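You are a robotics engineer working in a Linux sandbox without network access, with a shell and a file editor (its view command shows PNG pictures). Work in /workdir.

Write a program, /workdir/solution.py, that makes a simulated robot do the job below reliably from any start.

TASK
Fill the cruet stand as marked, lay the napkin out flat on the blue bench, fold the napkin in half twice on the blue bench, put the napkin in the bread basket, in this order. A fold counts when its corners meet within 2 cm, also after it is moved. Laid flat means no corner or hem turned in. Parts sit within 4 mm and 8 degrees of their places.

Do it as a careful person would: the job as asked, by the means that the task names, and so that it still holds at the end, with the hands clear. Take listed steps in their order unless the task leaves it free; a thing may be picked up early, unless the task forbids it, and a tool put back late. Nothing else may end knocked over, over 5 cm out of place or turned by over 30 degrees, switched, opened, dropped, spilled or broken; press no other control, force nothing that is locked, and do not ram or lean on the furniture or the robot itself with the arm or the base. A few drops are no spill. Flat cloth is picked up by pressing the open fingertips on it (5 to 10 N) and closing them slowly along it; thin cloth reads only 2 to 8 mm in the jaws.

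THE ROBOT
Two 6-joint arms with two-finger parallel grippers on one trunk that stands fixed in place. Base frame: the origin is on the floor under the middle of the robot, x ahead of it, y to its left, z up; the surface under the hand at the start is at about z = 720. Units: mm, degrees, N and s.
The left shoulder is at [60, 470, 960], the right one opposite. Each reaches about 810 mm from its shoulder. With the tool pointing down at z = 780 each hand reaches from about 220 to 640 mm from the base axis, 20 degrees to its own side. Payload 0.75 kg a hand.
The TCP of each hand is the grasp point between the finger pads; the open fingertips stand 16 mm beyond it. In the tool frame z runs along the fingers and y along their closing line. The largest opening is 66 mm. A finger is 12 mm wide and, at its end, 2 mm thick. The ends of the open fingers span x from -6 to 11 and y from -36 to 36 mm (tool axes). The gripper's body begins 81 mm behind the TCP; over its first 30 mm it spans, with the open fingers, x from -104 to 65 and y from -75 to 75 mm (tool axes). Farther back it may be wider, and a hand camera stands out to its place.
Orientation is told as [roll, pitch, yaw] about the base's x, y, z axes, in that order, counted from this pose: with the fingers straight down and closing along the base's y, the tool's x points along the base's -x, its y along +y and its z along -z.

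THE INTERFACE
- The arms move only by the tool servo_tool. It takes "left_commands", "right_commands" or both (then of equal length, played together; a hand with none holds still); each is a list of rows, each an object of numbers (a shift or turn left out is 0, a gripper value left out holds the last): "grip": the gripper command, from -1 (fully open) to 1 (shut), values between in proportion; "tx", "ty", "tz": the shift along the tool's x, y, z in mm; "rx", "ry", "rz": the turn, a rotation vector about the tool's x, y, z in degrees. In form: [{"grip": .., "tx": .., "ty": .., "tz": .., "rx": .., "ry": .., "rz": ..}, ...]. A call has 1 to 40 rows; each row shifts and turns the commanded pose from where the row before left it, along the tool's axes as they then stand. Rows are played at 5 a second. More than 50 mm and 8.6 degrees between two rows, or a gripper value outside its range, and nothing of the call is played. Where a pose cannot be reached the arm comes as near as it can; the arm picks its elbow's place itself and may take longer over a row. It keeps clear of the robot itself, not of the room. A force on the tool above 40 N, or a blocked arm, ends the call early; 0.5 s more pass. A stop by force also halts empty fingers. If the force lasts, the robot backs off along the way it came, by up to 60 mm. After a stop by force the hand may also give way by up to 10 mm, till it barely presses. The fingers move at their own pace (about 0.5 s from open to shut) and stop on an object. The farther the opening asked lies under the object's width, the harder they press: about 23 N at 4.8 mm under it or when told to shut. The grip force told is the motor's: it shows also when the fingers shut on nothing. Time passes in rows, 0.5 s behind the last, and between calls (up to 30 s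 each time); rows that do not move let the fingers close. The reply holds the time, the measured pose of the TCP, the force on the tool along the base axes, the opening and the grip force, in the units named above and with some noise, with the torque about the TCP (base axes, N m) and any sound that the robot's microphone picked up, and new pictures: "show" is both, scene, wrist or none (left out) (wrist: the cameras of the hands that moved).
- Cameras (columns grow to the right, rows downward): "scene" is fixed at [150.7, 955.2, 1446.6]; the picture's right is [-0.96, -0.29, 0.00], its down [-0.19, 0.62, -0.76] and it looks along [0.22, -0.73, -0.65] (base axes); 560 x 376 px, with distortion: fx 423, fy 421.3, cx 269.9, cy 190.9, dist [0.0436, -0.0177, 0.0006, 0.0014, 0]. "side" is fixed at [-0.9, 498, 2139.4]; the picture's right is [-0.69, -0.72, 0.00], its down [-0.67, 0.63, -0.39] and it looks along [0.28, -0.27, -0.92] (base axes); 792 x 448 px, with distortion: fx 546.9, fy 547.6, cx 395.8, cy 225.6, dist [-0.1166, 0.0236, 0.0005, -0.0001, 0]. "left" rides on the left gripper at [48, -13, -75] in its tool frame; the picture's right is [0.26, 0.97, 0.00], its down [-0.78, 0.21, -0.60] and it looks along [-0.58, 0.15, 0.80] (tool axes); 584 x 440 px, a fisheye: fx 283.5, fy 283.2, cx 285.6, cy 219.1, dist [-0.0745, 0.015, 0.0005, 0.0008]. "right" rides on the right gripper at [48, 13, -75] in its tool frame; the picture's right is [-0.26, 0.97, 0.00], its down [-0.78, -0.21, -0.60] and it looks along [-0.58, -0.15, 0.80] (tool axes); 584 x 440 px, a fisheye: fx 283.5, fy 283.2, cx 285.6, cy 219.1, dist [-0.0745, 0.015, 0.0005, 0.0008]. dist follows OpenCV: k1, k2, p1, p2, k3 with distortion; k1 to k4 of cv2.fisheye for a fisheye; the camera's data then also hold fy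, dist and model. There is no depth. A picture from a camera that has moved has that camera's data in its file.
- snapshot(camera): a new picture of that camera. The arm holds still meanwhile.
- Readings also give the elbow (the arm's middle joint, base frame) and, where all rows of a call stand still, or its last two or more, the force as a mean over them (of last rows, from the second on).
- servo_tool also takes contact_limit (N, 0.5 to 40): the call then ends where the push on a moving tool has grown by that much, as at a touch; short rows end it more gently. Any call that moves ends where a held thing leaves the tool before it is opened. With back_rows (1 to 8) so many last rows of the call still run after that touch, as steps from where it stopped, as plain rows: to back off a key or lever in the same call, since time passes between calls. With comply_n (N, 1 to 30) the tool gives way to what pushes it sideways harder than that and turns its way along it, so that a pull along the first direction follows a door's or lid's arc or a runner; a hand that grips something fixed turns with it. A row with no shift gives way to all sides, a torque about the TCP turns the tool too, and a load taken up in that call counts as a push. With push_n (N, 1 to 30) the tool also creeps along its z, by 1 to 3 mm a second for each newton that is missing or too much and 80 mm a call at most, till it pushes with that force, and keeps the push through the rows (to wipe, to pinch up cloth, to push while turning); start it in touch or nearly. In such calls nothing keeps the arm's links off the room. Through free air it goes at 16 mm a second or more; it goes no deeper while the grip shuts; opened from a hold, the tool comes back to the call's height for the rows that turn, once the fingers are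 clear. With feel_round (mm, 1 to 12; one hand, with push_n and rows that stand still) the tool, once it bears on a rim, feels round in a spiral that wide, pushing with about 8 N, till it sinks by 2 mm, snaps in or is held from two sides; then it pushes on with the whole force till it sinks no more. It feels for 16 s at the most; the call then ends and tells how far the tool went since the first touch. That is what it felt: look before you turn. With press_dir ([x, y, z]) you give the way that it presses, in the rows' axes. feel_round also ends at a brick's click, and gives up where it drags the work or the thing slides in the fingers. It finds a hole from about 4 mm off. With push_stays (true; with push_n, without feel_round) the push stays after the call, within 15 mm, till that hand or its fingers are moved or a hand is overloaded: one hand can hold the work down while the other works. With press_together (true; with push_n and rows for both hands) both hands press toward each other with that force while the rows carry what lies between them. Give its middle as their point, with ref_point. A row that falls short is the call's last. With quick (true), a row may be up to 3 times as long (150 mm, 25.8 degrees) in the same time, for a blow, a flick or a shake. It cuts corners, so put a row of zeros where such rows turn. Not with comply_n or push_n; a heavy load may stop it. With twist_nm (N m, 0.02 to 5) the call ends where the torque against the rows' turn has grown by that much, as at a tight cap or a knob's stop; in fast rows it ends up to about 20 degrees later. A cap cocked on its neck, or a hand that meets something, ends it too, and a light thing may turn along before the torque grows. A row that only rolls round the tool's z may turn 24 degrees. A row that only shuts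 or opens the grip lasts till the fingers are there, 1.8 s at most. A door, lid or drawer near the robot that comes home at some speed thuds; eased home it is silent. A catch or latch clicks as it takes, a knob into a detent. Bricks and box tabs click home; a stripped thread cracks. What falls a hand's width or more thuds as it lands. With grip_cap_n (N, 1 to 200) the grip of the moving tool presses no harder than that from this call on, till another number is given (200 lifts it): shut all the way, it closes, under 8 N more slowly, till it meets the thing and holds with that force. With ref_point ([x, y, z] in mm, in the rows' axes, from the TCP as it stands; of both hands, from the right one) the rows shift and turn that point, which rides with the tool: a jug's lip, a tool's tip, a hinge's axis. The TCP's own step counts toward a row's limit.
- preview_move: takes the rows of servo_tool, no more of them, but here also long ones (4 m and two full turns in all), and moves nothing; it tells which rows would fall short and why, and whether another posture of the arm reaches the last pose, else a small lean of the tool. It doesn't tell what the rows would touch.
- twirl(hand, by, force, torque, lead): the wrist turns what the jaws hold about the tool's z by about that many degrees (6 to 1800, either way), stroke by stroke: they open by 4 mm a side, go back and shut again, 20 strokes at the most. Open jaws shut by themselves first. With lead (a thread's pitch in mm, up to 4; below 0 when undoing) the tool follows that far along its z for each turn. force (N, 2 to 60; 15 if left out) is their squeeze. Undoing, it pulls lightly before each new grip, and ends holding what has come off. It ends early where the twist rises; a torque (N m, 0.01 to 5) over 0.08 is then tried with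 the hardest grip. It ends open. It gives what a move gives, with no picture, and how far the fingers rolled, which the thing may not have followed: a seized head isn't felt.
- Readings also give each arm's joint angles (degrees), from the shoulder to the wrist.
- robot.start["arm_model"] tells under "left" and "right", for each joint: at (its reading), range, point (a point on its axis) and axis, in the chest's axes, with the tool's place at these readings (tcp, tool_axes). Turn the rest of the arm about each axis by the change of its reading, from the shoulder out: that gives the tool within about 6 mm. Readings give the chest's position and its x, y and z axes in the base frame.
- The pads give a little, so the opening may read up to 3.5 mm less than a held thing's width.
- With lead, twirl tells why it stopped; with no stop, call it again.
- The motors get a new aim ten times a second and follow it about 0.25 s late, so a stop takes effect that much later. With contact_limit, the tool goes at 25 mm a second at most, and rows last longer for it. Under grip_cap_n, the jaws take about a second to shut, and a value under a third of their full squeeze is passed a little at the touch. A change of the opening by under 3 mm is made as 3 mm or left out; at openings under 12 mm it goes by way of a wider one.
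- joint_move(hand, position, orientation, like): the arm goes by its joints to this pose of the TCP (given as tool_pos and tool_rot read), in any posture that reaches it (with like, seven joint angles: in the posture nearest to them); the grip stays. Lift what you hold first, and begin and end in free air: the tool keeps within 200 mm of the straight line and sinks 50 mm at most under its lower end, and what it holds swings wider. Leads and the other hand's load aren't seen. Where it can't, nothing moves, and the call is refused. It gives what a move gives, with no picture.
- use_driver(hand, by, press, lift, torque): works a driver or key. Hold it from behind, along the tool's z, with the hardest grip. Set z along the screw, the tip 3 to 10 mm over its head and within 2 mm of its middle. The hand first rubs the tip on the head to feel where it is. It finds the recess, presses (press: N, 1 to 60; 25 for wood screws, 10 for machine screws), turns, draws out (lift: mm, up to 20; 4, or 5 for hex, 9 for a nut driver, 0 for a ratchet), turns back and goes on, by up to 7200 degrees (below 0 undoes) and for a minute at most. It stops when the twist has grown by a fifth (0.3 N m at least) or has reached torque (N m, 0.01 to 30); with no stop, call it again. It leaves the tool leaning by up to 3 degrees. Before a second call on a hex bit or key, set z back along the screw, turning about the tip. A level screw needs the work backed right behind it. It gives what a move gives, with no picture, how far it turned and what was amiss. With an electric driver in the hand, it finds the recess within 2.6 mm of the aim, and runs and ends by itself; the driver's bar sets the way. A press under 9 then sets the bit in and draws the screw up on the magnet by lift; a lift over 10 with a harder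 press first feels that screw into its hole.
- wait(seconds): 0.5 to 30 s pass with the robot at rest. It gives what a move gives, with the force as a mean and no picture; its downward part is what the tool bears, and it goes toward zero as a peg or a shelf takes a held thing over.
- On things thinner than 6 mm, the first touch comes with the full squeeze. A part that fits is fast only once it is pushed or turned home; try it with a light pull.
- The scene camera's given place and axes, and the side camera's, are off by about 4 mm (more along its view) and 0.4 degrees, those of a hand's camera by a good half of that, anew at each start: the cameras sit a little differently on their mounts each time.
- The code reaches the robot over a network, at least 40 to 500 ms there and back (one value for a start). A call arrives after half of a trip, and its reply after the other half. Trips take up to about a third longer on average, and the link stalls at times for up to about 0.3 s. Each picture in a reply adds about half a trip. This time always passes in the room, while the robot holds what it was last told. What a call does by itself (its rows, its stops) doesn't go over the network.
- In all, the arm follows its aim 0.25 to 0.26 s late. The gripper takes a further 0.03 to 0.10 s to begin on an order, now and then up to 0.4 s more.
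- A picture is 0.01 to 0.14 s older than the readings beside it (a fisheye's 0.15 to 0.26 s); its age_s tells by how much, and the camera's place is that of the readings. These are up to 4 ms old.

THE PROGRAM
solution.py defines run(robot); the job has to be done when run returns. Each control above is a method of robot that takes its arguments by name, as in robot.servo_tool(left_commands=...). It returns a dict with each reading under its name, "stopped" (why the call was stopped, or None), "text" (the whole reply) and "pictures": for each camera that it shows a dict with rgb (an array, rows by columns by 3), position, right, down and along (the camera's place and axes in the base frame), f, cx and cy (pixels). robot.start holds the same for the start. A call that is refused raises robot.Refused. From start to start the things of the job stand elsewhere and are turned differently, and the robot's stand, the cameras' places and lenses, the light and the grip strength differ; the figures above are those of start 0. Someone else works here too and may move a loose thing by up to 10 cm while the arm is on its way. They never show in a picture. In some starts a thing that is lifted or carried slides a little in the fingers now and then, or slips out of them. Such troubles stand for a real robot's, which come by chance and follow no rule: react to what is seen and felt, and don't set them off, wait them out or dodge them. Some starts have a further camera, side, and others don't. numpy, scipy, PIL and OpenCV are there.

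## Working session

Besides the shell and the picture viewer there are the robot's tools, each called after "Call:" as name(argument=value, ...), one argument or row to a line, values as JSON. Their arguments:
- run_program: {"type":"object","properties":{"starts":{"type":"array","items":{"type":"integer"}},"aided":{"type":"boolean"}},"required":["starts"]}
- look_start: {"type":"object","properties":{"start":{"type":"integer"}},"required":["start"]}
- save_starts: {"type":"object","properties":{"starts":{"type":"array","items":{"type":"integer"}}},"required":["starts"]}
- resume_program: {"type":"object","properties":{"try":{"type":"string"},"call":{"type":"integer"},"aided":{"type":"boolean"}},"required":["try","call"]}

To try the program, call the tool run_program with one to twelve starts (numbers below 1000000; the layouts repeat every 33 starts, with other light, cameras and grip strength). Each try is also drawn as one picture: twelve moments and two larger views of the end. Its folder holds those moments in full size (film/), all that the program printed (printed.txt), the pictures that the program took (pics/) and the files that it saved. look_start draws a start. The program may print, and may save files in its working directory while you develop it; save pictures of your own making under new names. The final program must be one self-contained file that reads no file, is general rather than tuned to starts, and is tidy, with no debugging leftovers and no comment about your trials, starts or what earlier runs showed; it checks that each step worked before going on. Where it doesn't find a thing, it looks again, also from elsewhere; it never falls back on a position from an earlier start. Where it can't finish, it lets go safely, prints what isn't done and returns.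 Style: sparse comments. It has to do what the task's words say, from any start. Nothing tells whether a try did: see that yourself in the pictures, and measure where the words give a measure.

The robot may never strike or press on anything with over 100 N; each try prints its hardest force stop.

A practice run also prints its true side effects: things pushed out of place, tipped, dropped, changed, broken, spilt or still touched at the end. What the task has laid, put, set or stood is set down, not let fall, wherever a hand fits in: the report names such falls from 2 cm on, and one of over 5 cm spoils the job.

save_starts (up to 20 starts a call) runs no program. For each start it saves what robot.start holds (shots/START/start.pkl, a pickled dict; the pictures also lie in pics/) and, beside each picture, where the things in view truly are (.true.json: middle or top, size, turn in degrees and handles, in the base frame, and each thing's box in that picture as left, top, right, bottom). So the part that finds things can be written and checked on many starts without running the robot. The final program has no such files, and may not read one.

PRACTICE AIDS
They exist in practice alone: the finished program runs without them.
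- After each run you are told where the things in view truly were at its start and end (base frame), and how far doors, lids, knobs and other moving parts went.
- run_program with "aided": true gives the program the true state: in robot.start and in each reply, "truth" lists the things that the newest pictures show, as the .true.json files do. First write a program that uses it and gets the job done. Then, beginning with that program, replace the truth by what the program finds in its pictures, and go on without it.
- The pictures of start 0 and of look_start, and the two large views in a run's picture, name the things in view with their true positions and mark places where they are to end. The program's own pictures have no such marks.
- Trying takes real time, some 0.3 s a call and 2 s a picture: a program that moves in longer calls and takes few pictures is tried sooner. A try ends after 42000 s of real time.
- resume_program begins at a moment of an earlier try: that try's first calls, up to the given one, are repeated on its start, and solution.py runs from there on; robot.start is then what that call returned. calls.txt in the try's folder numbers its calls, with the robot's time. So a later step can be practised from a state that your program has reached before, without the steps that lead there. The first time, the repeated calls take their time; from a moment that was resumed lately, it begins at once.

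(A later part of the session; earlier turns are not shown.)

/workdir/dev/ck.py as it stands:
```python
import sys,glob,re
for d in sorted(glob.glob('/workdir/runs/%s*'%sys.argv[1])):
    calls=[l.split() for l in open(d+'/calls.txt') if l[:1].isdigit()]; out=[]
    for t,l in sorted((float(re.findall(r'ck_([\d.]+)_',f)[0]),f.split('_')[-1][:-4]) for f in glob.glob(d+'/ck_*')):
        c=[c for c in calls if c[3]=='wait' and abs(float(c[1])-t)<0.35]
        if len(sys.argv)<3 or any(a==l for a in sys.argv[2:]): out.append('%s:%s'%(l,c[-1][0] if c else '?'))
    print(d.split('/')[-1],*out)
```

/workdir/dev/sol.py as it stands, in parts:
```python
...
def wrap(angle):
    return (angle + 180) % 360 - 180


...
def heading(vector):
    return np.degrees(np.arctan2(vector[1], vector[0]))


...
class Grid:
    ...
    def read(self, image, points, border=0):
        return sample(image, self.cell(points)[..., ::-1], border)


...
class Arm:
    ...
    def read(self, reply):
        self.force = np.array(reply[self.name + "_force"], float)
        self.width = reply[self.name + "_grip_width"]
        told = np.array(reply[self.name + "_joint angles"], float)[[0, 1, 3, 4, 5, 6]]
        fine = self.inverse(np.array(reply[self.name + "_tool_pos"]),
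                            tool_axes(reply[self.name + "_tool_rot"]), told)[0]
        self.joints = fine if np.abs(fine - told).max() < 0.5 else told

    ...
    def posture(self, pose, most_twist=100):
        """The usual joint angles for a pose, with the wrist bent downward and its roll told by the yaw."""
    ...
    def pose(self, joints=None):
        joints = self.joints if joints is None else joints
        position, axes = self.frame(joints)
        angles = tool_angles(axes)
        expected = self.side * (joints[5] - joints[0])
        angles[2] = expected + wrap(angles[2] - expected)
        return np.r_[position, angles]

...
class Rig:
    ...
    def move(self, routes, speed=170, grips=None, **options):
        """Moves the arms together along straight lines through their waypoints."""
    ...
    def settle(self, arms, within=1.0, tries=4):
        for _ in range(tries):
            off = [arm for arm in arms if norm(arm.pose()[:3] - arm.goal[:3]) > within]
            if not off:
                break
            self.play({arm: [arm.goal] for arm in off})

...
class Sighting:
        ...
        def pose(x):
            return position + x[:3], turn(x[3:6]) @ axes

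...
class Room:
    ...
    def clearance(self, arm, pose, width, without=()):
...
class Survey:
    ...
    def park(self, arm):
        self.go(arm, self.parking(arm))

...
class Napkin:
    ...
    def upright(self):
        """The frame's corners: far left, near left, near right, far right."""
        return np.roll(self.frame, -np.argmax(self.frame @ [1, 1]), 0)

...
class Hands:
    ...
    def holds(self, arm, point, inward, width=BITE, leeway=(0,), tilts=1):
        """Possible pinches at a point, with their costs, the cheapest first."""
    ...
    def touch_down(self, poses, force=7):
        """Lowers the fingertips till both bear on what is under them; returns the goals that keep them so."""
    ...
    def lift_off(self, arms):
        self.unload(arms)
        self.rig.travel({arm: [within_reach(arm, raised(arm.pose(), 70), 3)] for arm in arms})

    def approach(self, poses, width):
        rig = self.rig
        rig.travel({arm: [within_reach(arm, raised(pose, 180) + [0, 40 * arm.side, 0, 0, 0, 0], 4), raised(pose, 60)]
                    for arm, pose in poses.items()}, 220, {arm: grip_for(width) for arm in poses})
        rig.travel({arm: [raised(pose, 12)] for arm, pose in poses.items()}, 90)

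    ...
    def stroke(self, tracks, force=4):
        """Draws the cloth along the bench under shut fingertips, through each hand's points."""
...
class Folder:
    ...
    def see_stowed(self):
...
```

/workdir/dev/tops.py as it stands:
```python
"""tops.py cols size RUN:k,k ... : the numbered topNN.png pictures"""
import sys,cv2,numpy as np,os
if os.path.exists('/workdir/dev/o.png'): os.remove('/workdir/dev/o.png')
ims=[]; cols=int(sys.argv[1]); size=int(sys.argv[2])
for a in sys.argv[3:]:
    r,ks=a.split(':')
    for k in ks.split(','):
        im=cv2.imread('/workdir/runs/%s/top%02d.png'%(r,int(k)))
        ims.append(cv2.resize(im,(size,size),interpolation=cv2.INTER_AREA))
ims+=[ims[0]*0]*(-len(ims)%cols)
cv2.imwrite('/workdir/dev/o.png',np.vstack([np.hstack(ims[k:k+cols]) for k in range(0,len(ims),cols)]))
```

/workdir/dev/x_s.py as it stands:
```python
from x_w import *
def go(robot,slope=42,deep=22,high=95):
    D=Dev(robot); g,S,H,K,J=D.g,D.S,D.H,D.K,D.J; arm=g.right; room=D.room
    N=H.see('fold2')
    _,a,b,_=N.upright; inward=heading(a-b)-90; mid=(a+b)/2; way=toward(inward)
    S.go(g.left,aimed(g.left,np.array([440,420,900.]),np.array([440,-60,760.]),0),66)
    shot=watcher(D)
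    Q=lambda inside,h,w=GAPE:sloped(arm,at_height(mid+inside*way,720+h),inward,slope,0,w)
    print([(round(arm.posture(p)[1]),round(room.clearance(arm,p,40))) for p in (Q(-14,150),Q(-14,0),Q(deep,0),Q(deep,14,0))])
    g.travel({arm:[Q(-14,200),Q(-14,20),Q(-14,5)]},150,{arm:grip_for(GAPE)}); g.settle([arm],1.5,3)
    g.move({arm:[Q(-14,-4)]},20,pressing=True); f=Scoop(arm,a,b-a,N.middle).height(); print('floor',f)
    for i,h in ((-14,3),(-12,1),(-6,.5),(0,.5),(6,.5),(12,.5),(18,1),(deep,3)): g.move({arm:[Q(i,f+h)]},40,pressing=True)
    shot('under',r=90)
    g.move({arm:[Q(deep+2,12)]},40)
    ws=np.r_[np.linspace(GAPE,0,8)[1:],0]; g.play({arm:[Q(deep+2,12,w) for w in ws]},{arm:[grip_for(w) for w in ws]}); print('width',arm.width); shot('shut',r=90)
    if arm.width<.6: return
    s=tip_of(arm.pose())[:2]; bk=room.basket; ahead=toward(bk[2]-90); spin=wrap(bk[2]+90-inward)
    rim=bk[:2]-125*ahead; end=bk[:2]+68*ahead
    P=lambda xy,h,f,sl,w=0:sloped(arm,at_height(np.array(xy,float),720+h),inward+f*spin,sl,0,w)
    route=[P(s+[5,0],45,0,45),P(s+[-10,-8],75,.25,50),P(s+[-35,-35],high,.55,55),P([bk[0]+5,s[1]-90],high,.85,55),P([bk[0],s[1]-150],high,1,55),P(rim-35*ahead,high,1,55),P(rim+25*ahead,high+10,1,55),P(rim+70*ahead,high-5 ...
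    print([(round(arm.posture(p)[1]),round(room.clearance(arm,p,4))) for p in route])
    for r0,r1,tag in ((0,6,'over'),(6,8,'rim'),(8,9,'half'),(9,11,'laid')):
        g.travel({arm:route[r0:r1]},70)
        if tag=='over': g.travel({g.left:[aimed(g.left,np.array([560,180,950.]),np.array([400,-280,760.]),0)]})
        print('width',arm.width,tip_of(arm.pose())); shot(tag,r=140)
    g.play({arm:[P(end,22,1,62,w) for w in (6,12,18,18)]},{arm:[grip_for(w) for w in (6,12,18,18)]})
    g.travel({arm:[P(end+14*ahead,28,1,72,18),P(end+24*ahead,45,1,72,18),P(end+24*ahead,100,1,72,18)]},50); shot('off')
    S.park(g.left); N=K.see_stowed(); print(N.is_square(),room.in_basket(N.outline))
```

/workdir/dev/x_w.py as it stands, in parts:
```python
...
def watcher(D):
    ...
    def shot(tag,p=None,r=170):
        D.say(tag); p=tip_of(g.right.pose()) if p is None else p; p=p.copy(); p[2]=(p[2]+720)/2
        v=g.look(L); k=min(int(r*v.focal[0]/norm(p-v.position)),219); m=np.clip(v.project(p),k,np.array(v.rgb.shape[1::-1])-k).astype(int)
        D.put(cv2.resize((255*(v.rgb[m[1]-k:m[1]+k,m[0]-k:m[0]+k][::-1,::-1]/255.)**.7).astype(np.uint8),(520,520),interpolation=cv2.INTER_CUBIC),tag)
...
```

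```bash
cd /workdir/dev; python3 - <<'E'
s=open('/workdir/dev/x_s.py').read()
s=s.replace("""    N=H.see('fold2')
""","""    N=H.see('fold2')
    if D.label!='turned':
        _,a,b,_=N.upright; inward=heading(a-b)-90; S.park(g.left)
        hold=min((h for _,h in H.holds(arm,N.middle,inward+45,66,tilts=3)),key=lambda h:abs(h.yaw+45)-abs(h.pitch))
        spin=wrap(room.basket[2]+90-inward); to=np.array([room.basket[0],-15])
        H.approach({arm:hold.pose(hold.point,20)},66); g.settle([arm],2,2)
        p0=hold.pose(hold.point,2); off=H.touch_down({arm:p0},6)[arm]-p0
        route=[hold.pose(hold.point+f*(to-hold.point),2,f*spin,hold.pitch*(1-f))+off for f in np.linspace(0,1,7)[1:]]
        print([round(arm.posture(p)[1]) for p in route])
        g.move({arm:route},40,pressing=True); H.lift_off([arm]); D.say('turned')
        N=H.see('fold2'); D.ck('turned')
""")
s=s.replace("_,a,b,_=N.upright; inward=heading(a-b)-90; mid","_,_,a,b=N.upright; inward=heading(a-b)%360-90; mid")
s=s.replace("np.array([440,420,900.]),np.array([440,-60,760.])","np.array([580,260,900.]),np.array([390,-80,740.])")
a=s.index("    route=[P(s+[5,0]"); b=s.index("P(rim-35*ahead")
s=s[:a]+"    route=[P(s,45,0,45),P(s-10*way,70,1,50),"+s[b:]
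s=s.replace("((0,6,'over'),(6,8,'rim'),(8,9,'half'),(9,11,'laid'))","((0,3,'over'),(3,5,'rim'),(5,6,'half'),(6,8,'laid'))")
open('/workdir/dev/x_s.py','w').write(s)
E
```

```text
(no output)
```

Call:
resume_program(
  try="102_start31",
  call=529,
  aided=true,
)

```text
start 31: the program crashed; ended at 937 s after 8 calls; force stops 0; side effects: cs basket was pushed out of place; picture: runs/115_start31/film.png
truly, at the start (base frame, mm): cruet stand middle [310.0, 374.0, 798.0], turned -89.0 degrees; oil flask middle [409.0, 557.0, 783.0], turned 15.0 degrees; vinegar flask middle [569.0, 307.0, 783.0], turned 162.0 degrees; salt shaker middle [537.0, 422.0, 752.0], turned -39.0 degrees; pepper shaker middle [459.0, 442.0, 752.0], turned 22.0 degrees; toothpick pot middle [347.0, 222.0, 753.0], turned 168.0 degrees; napkin middle [341.0, 54.0, 742.0], its own corners [[297.0, 46.0, 728.0], [354.0, -44.0, 722.0], [322.0, 43.0, 776.0], [311.0, 186.0, 721.0]], 19% lying open; blue bench top [440.0, 60.0, 720.0], turned -90.0 degrees; bread basket top [355.0, -260.0, 726.0], turned -90.0 degrees; bread basket middle [355.0, -260.0, 735.0], turned -90.0 degrees
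truly, at the end (base frame, mm): cruet stand middle [309.0, 375.0, 798.0], turned -89.0 degrees; oil flask middle [334.0, 419.0, 791.0], turned -30.0 degrees; vinegar flask middle [337.0, 332.0, 791.0], turned -126.0 degrees; salt shaker middle [270.0, 430.0, 760.0], turned -83.0 degrees; pepper shaker middle [273.0, 319.0, 760.0], turned 42.0 degrees; toothpick pot middle [271.0, 375.0, 761.0], turned -117.0 degrees; napkin middle [497.0, 10.0, 725.0], its own corners [[582.0, -63.0, 722.0], [584.0, -59.0, 722.0], [582.0, -51.0, 722.0], [583.0, -53.0, 726.0]], 25% lying open; blue bench top [440.0, 60.0, 720.0], turned -90.0 degrees; bread basket top [387.0, -369.0, 726.0], turned -89.0 degrees; bread basket middle [387.0, -369.0, 735.0], turned -89.0 degrees
 929 pic0 fold2 [[590, -65, 2], [592, -61, 2], [589, -53, 2], [590, -55, 6]] 0.25 top 29 gaps [4, 11, 8, 10, 7, 4]
   seen 0.243 [164. 155. 163. 171.]  [7. 3. 4. 4.] [6. 4.] [18, 18, 17, 14] 
Traceback (most recent call last):
  File "solution.py", line 3, in run
    def run(robot): go(robot)
                    ~~^^^^^^^
  File "/workdir/dev/x_s.py", line 7, in go
    hold=min((h for _,h in H.holds(arm,N.middle,inward+45,66,tilts=3)),key=lambda h:abs(h.yaw+45)-abs(h.pitch))
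ValueError: min() iterable argument is empty
```

```bash
cd /workdir/dev; ls ../runs/115_start31/top*; python3 tops.py 3 440 115_start31:1,2,3,4,7,9
```

```text
../runs/115_start31/top00.png[ WARN:0@0.007] global loadsave.cpp:275 findDecoder imread_('/workdir/runs/115_start31/top01.png'): can't open/read file: check file path/integrity
Traceback (most recent call last):
  File "/workdir/dev/tops.py", line 9, in <module>
    ims.append(cv2.resize(im,(size,size),interpolation=cv2.INTER_AREA))
               ~~~~~~~~~~^^^^^^^^^^^^^^^^^^^^^^^^^^^^^^^^^^^^^^^^^^^^^
cv2.error: OpenCV(4.12.0) /io/opencv/modules/imgproc/src/resize.cpp:4208: error: (-215:Assertion failed) !ssize.empty() in function 'resize'
```

```bash
cd /workdir/dev; sed -i 's/N.middle,inward+45,66,tilts=3)),key=lambda h:abs(h.yaw+45)-abs(h.pitch))/N.middle,inward-45,66,tilts=2)),key=lambda h:abs(h.yaw-45)-abs(h.pitch))/' x_s.py
```

```text
(no output)
```

Call:
resume_program(
  try="102_start31",
  call=529,
  aided=true,
)

```text
start 31: the program ran to its end; ended at 1040 s after 72 calls; force stops 0; side effects: cs basket was pushed out of place; picture: runs/116_start31/film.png
truly, at the start (base frame, mm): cruet stand middle [310.0, 374.0, 798.0], turned -89.0 degrees; oil flask middle [409.0, 557.0, 783.0], turned 15.0 degrees; vinegar flask middle [569.0, 307.0, 783.0], turned 162.0 degrees; salt shaker middle [537.0, 422.0, 752.0], turned -39.0 degrees; pepper shaker middle [459.0, 442.0, 752.0], turned 22.0 degrees; toothpick pot middle [347.0, 222.0, 753.0], turned 168.0 degrees; napkin middle [341.0, 54.0, 742.0], its own corners [[297.0, 46.0, 728.0], [354.0, -44.0, 722.0], [322.0, 43.0, 776.0], [311.0, 186.0, 721.0]], 19% lying open; blue bench top [440.0, 60.0, 720.0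], turned -90.0 degrees; bread basket top [355.0, -260.0, 726.0], turned -90.0 degrees; bread basket middle [355.0, -260.0, 735.0], turned -90.0 degrees
truly, at the end (base frame, mm): cruet stand middle [309.0, 375.0, 798.0], turned -89.0 degrees; oil flask middle [334.0, 419.0, 791.0], turned -30.0 degrees; vinegar flask middle [337.0, 332.0, 791.0], turned -126.0 degrees; salt shaker middle [270.0, 430.0, 760.0], turned -83.0 degrees; pepper shaker middle [273.0, 319.0, 760.0], turned 42.0 degrees; toothpick pot middle [271.0, 375.0, 761.0], turned -117.0 degrees; napkin middle [382.0, -379.0, 730.0], its own corners [[456.0, -292.0, 729.0], [454.0, -292.0, 728.0], [447.0, -290.0, 729.0], [451.0, -305.0, 731.0]], 25% lying open; blue bench top [440.0, 60.0, 720.0], turned -90.0 degrees; bread basket top [387.0, -369.0, 726.0], turned -89.0 degrees; bread basket middle [387.0, -369.0, 735.0], turned -89.0 degrees
 929 pic0 fold2 [[590, -65, 2], [592, -61, 2], [589, -53, 2], [590, -55, 6]] 0.25 top 29 gaps [4, 11, 8, 10, 7, 4]
   seen 0.243 [165. 154. 163. 171.]  [7. 4. 4. 4.] [5. 5.] [19, 18, 17, 14] 
[11, 10, 9, 9, 9, 11]
 953 turned [[490, 43, 1], [487, 47, 1], [479, 46, 2], [479, 46, 6]] 0.25 top 29 gaps [5, 11, 8, 12, 9, 4]
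 959 pic1 fold2 [[490, 43, 1], [487, 47, 1], [479, 46, 2], [479, 46, 6]] 0.25 top 29 gaps [5, 11, 8, 12, 9, 4]
   seen 0.247 [170. 166. 157. 164.]  [3. 5. 3. 2.] [3. 4.] [13, 23, 16, 12] 
[(16, 141), (-17, 12), (-15, 18), (-16, 17)]
floor 0.7868276432302537
 986 under [[490, 43, 1], [487, 47, 1], [479, 46, 2], [479, 46, 6]] 0.24 top 30 gaps [5, 11, 8, 12, 9, 4]
width 2.3
 993 shut [[490, 44, 1], [487, 47, 1], [479, 47, 2], [480, 41, 7]] 0.24 top 32 gaps [4, 11, 8, 12, 10, 7]
[(-1, 54), (21, 76), (27, 69), (32, 72), (34, 59), (34, 64), (33, 41), (30, 15)]
width 2.3 [ 385.8 -212.6  814.2]
1001 over [[467, -118, 1], [464, -117, 1], [456, -118, 1], [459, -127, 6]] 0.18 top 116 gaps [3, 10, 8, 13, 12, 10]
width 2.3 [ 383.2 -318.4  809.4]
1007 rim [[463, -202, 1], [461, -201, 1], [453, -202, 1], [455, -209, 9]] 0.21 top 110 gaps [2, 9, 8, 13, 12, 10]
width 2.3 [ 383.7 -359.8  782.5]
1012 half [[464, -223, 19], [461, -223, 17], [452, -225, 15], [458, -232, 33]] 0.23 top 83 gaps [3, 12, 9, 17, 18, 20]
width 2.3 [ 385.7 -440.9  743.6]
1017 laid [[464, -294, 10], [462, -294, 8], [455, -292, 9], [459, -307, 11]] 0.24 top 46 gaps [2, 9, 7, 13, 13, 15]
1025 off [[464, -294, 9], [462, -294, 8], [455, -292, 9], [459, -307, 11]] 0.25 top 33 gaps [2, 9, 7, 14, 13, 15]
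1036 pic9 stowed [[464, -294, 9], [462, -294, 8], [455, -292, 9], [459, -307, 11]] 0.25 top 33 gaps [2, 9, 7, 14, 13, 15]
   seen 0.257 [165. 171. 164. 169.]  [3. 3. 4. 3.] [3. 2.] [12, 13, 16, 10] 
True True
```

```bash
cd /workdir/dev; ls ../runs/116_start31/top* | wc -l; python3 tops.py 3 440 116_start31:1,2,3,4,7,9
```

```text
10
```

View /workdir/dev/o.png

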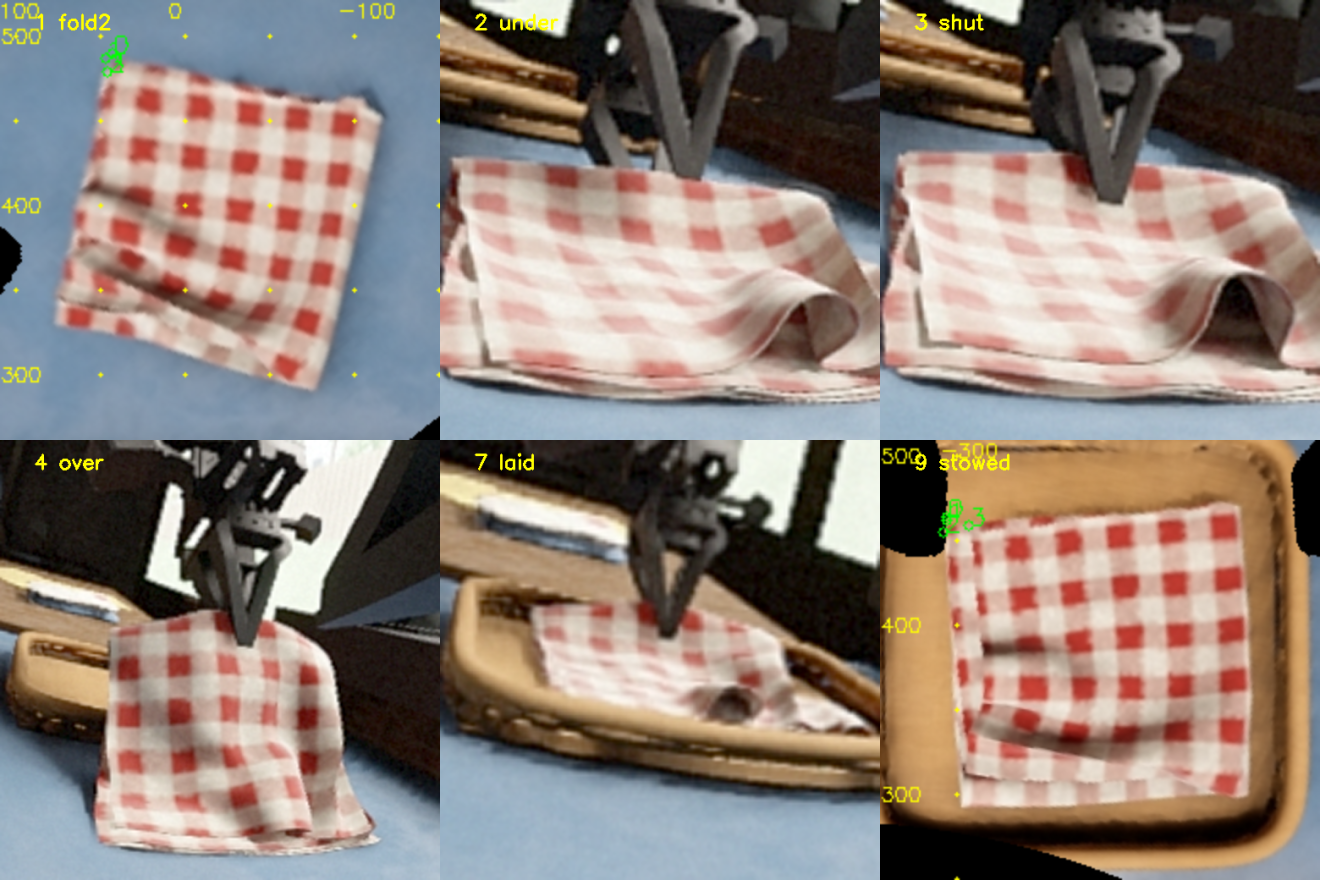

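```bash
cd /workdir/dev; python3 ck.py 116; python3 - <<'E'
s=open('/workdir/dev/x_s.py').read()
s=s.replace("slope=42,deep=22,high=95","slope=36,deep=26,high=75")
s=s.replace("""    N=H.see('fold2')
    if D.label!='turned':""","""    label=D.label; N=H.see('fold2')
    if label!='turned':""")
s=s.replace("Q(deep+2,12)","Q(deep+6,24)").replace("Q(deep+2,12,w)","Q(deep+6,24,w)")
a=s.index("    route=[P(s,45"); b=s.index("    print([(round(arm.posture(p)[1]),round(room.clearance(arm,p,4)))")
s=s[:a]+"    route=[P(s,45,0,38),P(s-10*way,65,1,42),P(rim-35*ahead,high,1,45),P(rim+25*ahead,high+5,1,45),P(rim+70*ahead,high,1,45),P(rim+110*ahead,60,1,45),P(rim+160*ahead,40,1,48),P(end,24,1,58)]\n"+s[b:]
s=s.replace("end=bk[:2]+68*ahead","end=bk[:2]+58*ahead")
s=s.replace("shot(tag,r=140)","D.say(tag)").replace("        if tag=='over': g.travel","        if 0: g.travel")
s+='''    c=N.upright[0]+[-35,-45]; H.stroke({arm:[c,c+[0,10]]},3); N=K.see_stowed()
'''
open('/workdir/dev/x_s.py','w').write(s)
E
```

```text
116_start31 fold2.0:536 fold2.1:552 turned:553 stowed.9:601
```

Call:
resume_program(
  try="116_start31",
  call=553,
  aided=true,
)

```text
start 31: the program ran to its end; ended at 1056 s after 58 calls; force stops 0; side effects: cs basket was pushed out of place; picture: runs/117_start31/film.png
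truly, at the start (base frame, mm): cruet stand middle [310.0, 374.0, 798.0], turned -89.0 degrees; oil flask middle [409.0, 557.0, 783.0], turned 15.0 degrees; vinegar flask middle [569.0, 307.0, 783.0], turned 162.0 degrees; salt shaker middle [537.0, 422.0, 752.0], turned -39.0 degrees; pepper shaker middle [459.0, 442.0, 752.0], turned 22.0 degrees; toothpick pot middle [347.0, 222.0, 753.0], turned 168.0 degrees; napkin middle [341.0, 54.0, 742.0], its own corners [[297.0, 46.0, 728.0], [354.0, -44.0, 722.0], [322.0, 43.0, 776.0], [311.0, 186.0, 721.0]], 19% lying open; blue bench top [440.0, 60.0, 720.0], turned -90.0 degrees; bread basket top [355.0, -260.0, 726.0], turned -90.0 degrees; bread basket middle [355.0, -260.0, 735.0], turned -90.0 degrees
truly, at the end (base frame, mm): cruet stand middle [309.0, 375.0, 798.0], turned -89.0 degrees; oil flask middle [334.0, 419.0, 791.0], turned -30.0 degrees; vinegar flask middle [337.0, 332.0, 791.0], turned -126.0 degrees; salt shaker middle [270.0, 430.0, 760.0], turned -83.0 degrees; pepper shaker middle [273.0, 319.0, 760.0], turned 42.0 degrees; toothpick pot middle [271.0, 375.0, 761.0], turned -117.0 degrees; napkin middle [389.0, -356.0, 730.0], its own corners [[460.0, -266.0, 729.0], [458.0, -266.0, 728.0], [451.0, -266.0, 728.0], [456.0, -281.0, 732.0]], 25% lying open; blue bench top [440.0, 60.0, 720.0], turned -90.0 degrees; bread basket top [387.0, -369.0, 726.0], turned -89.0 degrees; bread basket middle [387.0, -369.0, 735.0], turned -89.0 degrees
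 969 pic0 fold2 [[490, 43, 1], [487, 47, 1], [479, 46, 2], [479, 46, 6]] 0.25 top 29 gaps [5, 11, 8, 12, 9, 4]
   seen 0.247 [170. 166. 157. 164.]  [3. 5. 4. 2.] [2. 4.] [13, 23, 18, 13] 
[(8, 130), (-23, 7), (-23, 7), (-24, 5)]
floor 0.8872614476996432
 994 under [[490, 44, 1], [487, 47, 1], [479, 47, 2], [479, 46, 6]] 0.24 top 30 gaps [4, 11, 8, 12, 9, 4]
width 6.7
1001 shut [[490, 43, 1], [487, 47, 1], [480, 46, 2], [479, 45, 6]] 0.24 top 43 gaps [5, 10, 7, 12, 9, 4]
[(-17, 40), (16, 66), (28, 51), (35, 46), (39, 52), (41, 39), (40, 33), (33, 19)]
width 7.0 [ 385.2 -211.8  795.8]
1008 over [[471, -107, 1], [468, -104, 1], [461, -106, 2], [461, -112, 7]] 0.2 top 98 gaps [4, 10, 7, 12, 12, 7]
width 7.0 [ 383.8 -318.5  793.1]
1011 rim [[466, -188, 1], [463, -188, 1], [455, -189, 1], [458, -198, 8]] 0.22 top 95 gaps [3, 11, 8, 14, 13, 11]
width 7.0 [ 384.4 -358.7  779. ]
1014 half [[469, -224, 16], [465, -226, 12], [456, -229, 11], [461, -231, 33]] 0.23 top 81 gaps [5, 14, 9, 20, 21, 22]
width 7.0 [ 387.9 -430.2  744. ]
1017 laid [[466, -279, 10], [464, -279, 9], [457, -279, 9], [461, -294, 12]] 0.25 top 47 gaps [2, 9, 6, 15, 15, 15]
1022 off [[466, -279, 9], [464, -279, 9], [457, -279, 9], [462, -294, 12]] 0.26 top 34 gaps [2, 9, 6, 15, 15, 16]
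OFF left 1031.0 [ 380.  520. 1080.    0.    0.    0.] [-2.7  4.4 -6.8 -0.5  0.1 -0.2] 31 left joints allow a turn about the tool's z of: [160.0, -180.0]
1034 pic4 stowed [[466, -279, 9], [464, -279, 9], [457, -279, 9], [462, -294, 12]] 0.26 top 34 gaps [2, 9, 6, 15, 15, 16]
   seen 0.253 [167. 169. 163. 168.]  [ 2.  7. 14.  4.] [13.  4.] [12, 18, 34, 10] 
True True
lags [array([-1.6,  3.3])]
lags [array([-0.7, -0.1])]
1052 pic5 stowed [[468, -268, 9], [466, -268, 8], [459, -268, 8], [464, -283, 12]] 0.25 top 34 gaps [2, 9, 7, 15, 15, 16]
   seen 0.250 [171. 166. 156. 169.]  [ 3.  8. 13.  2.] [14.  5.] [13, 18, 8, 9]
```

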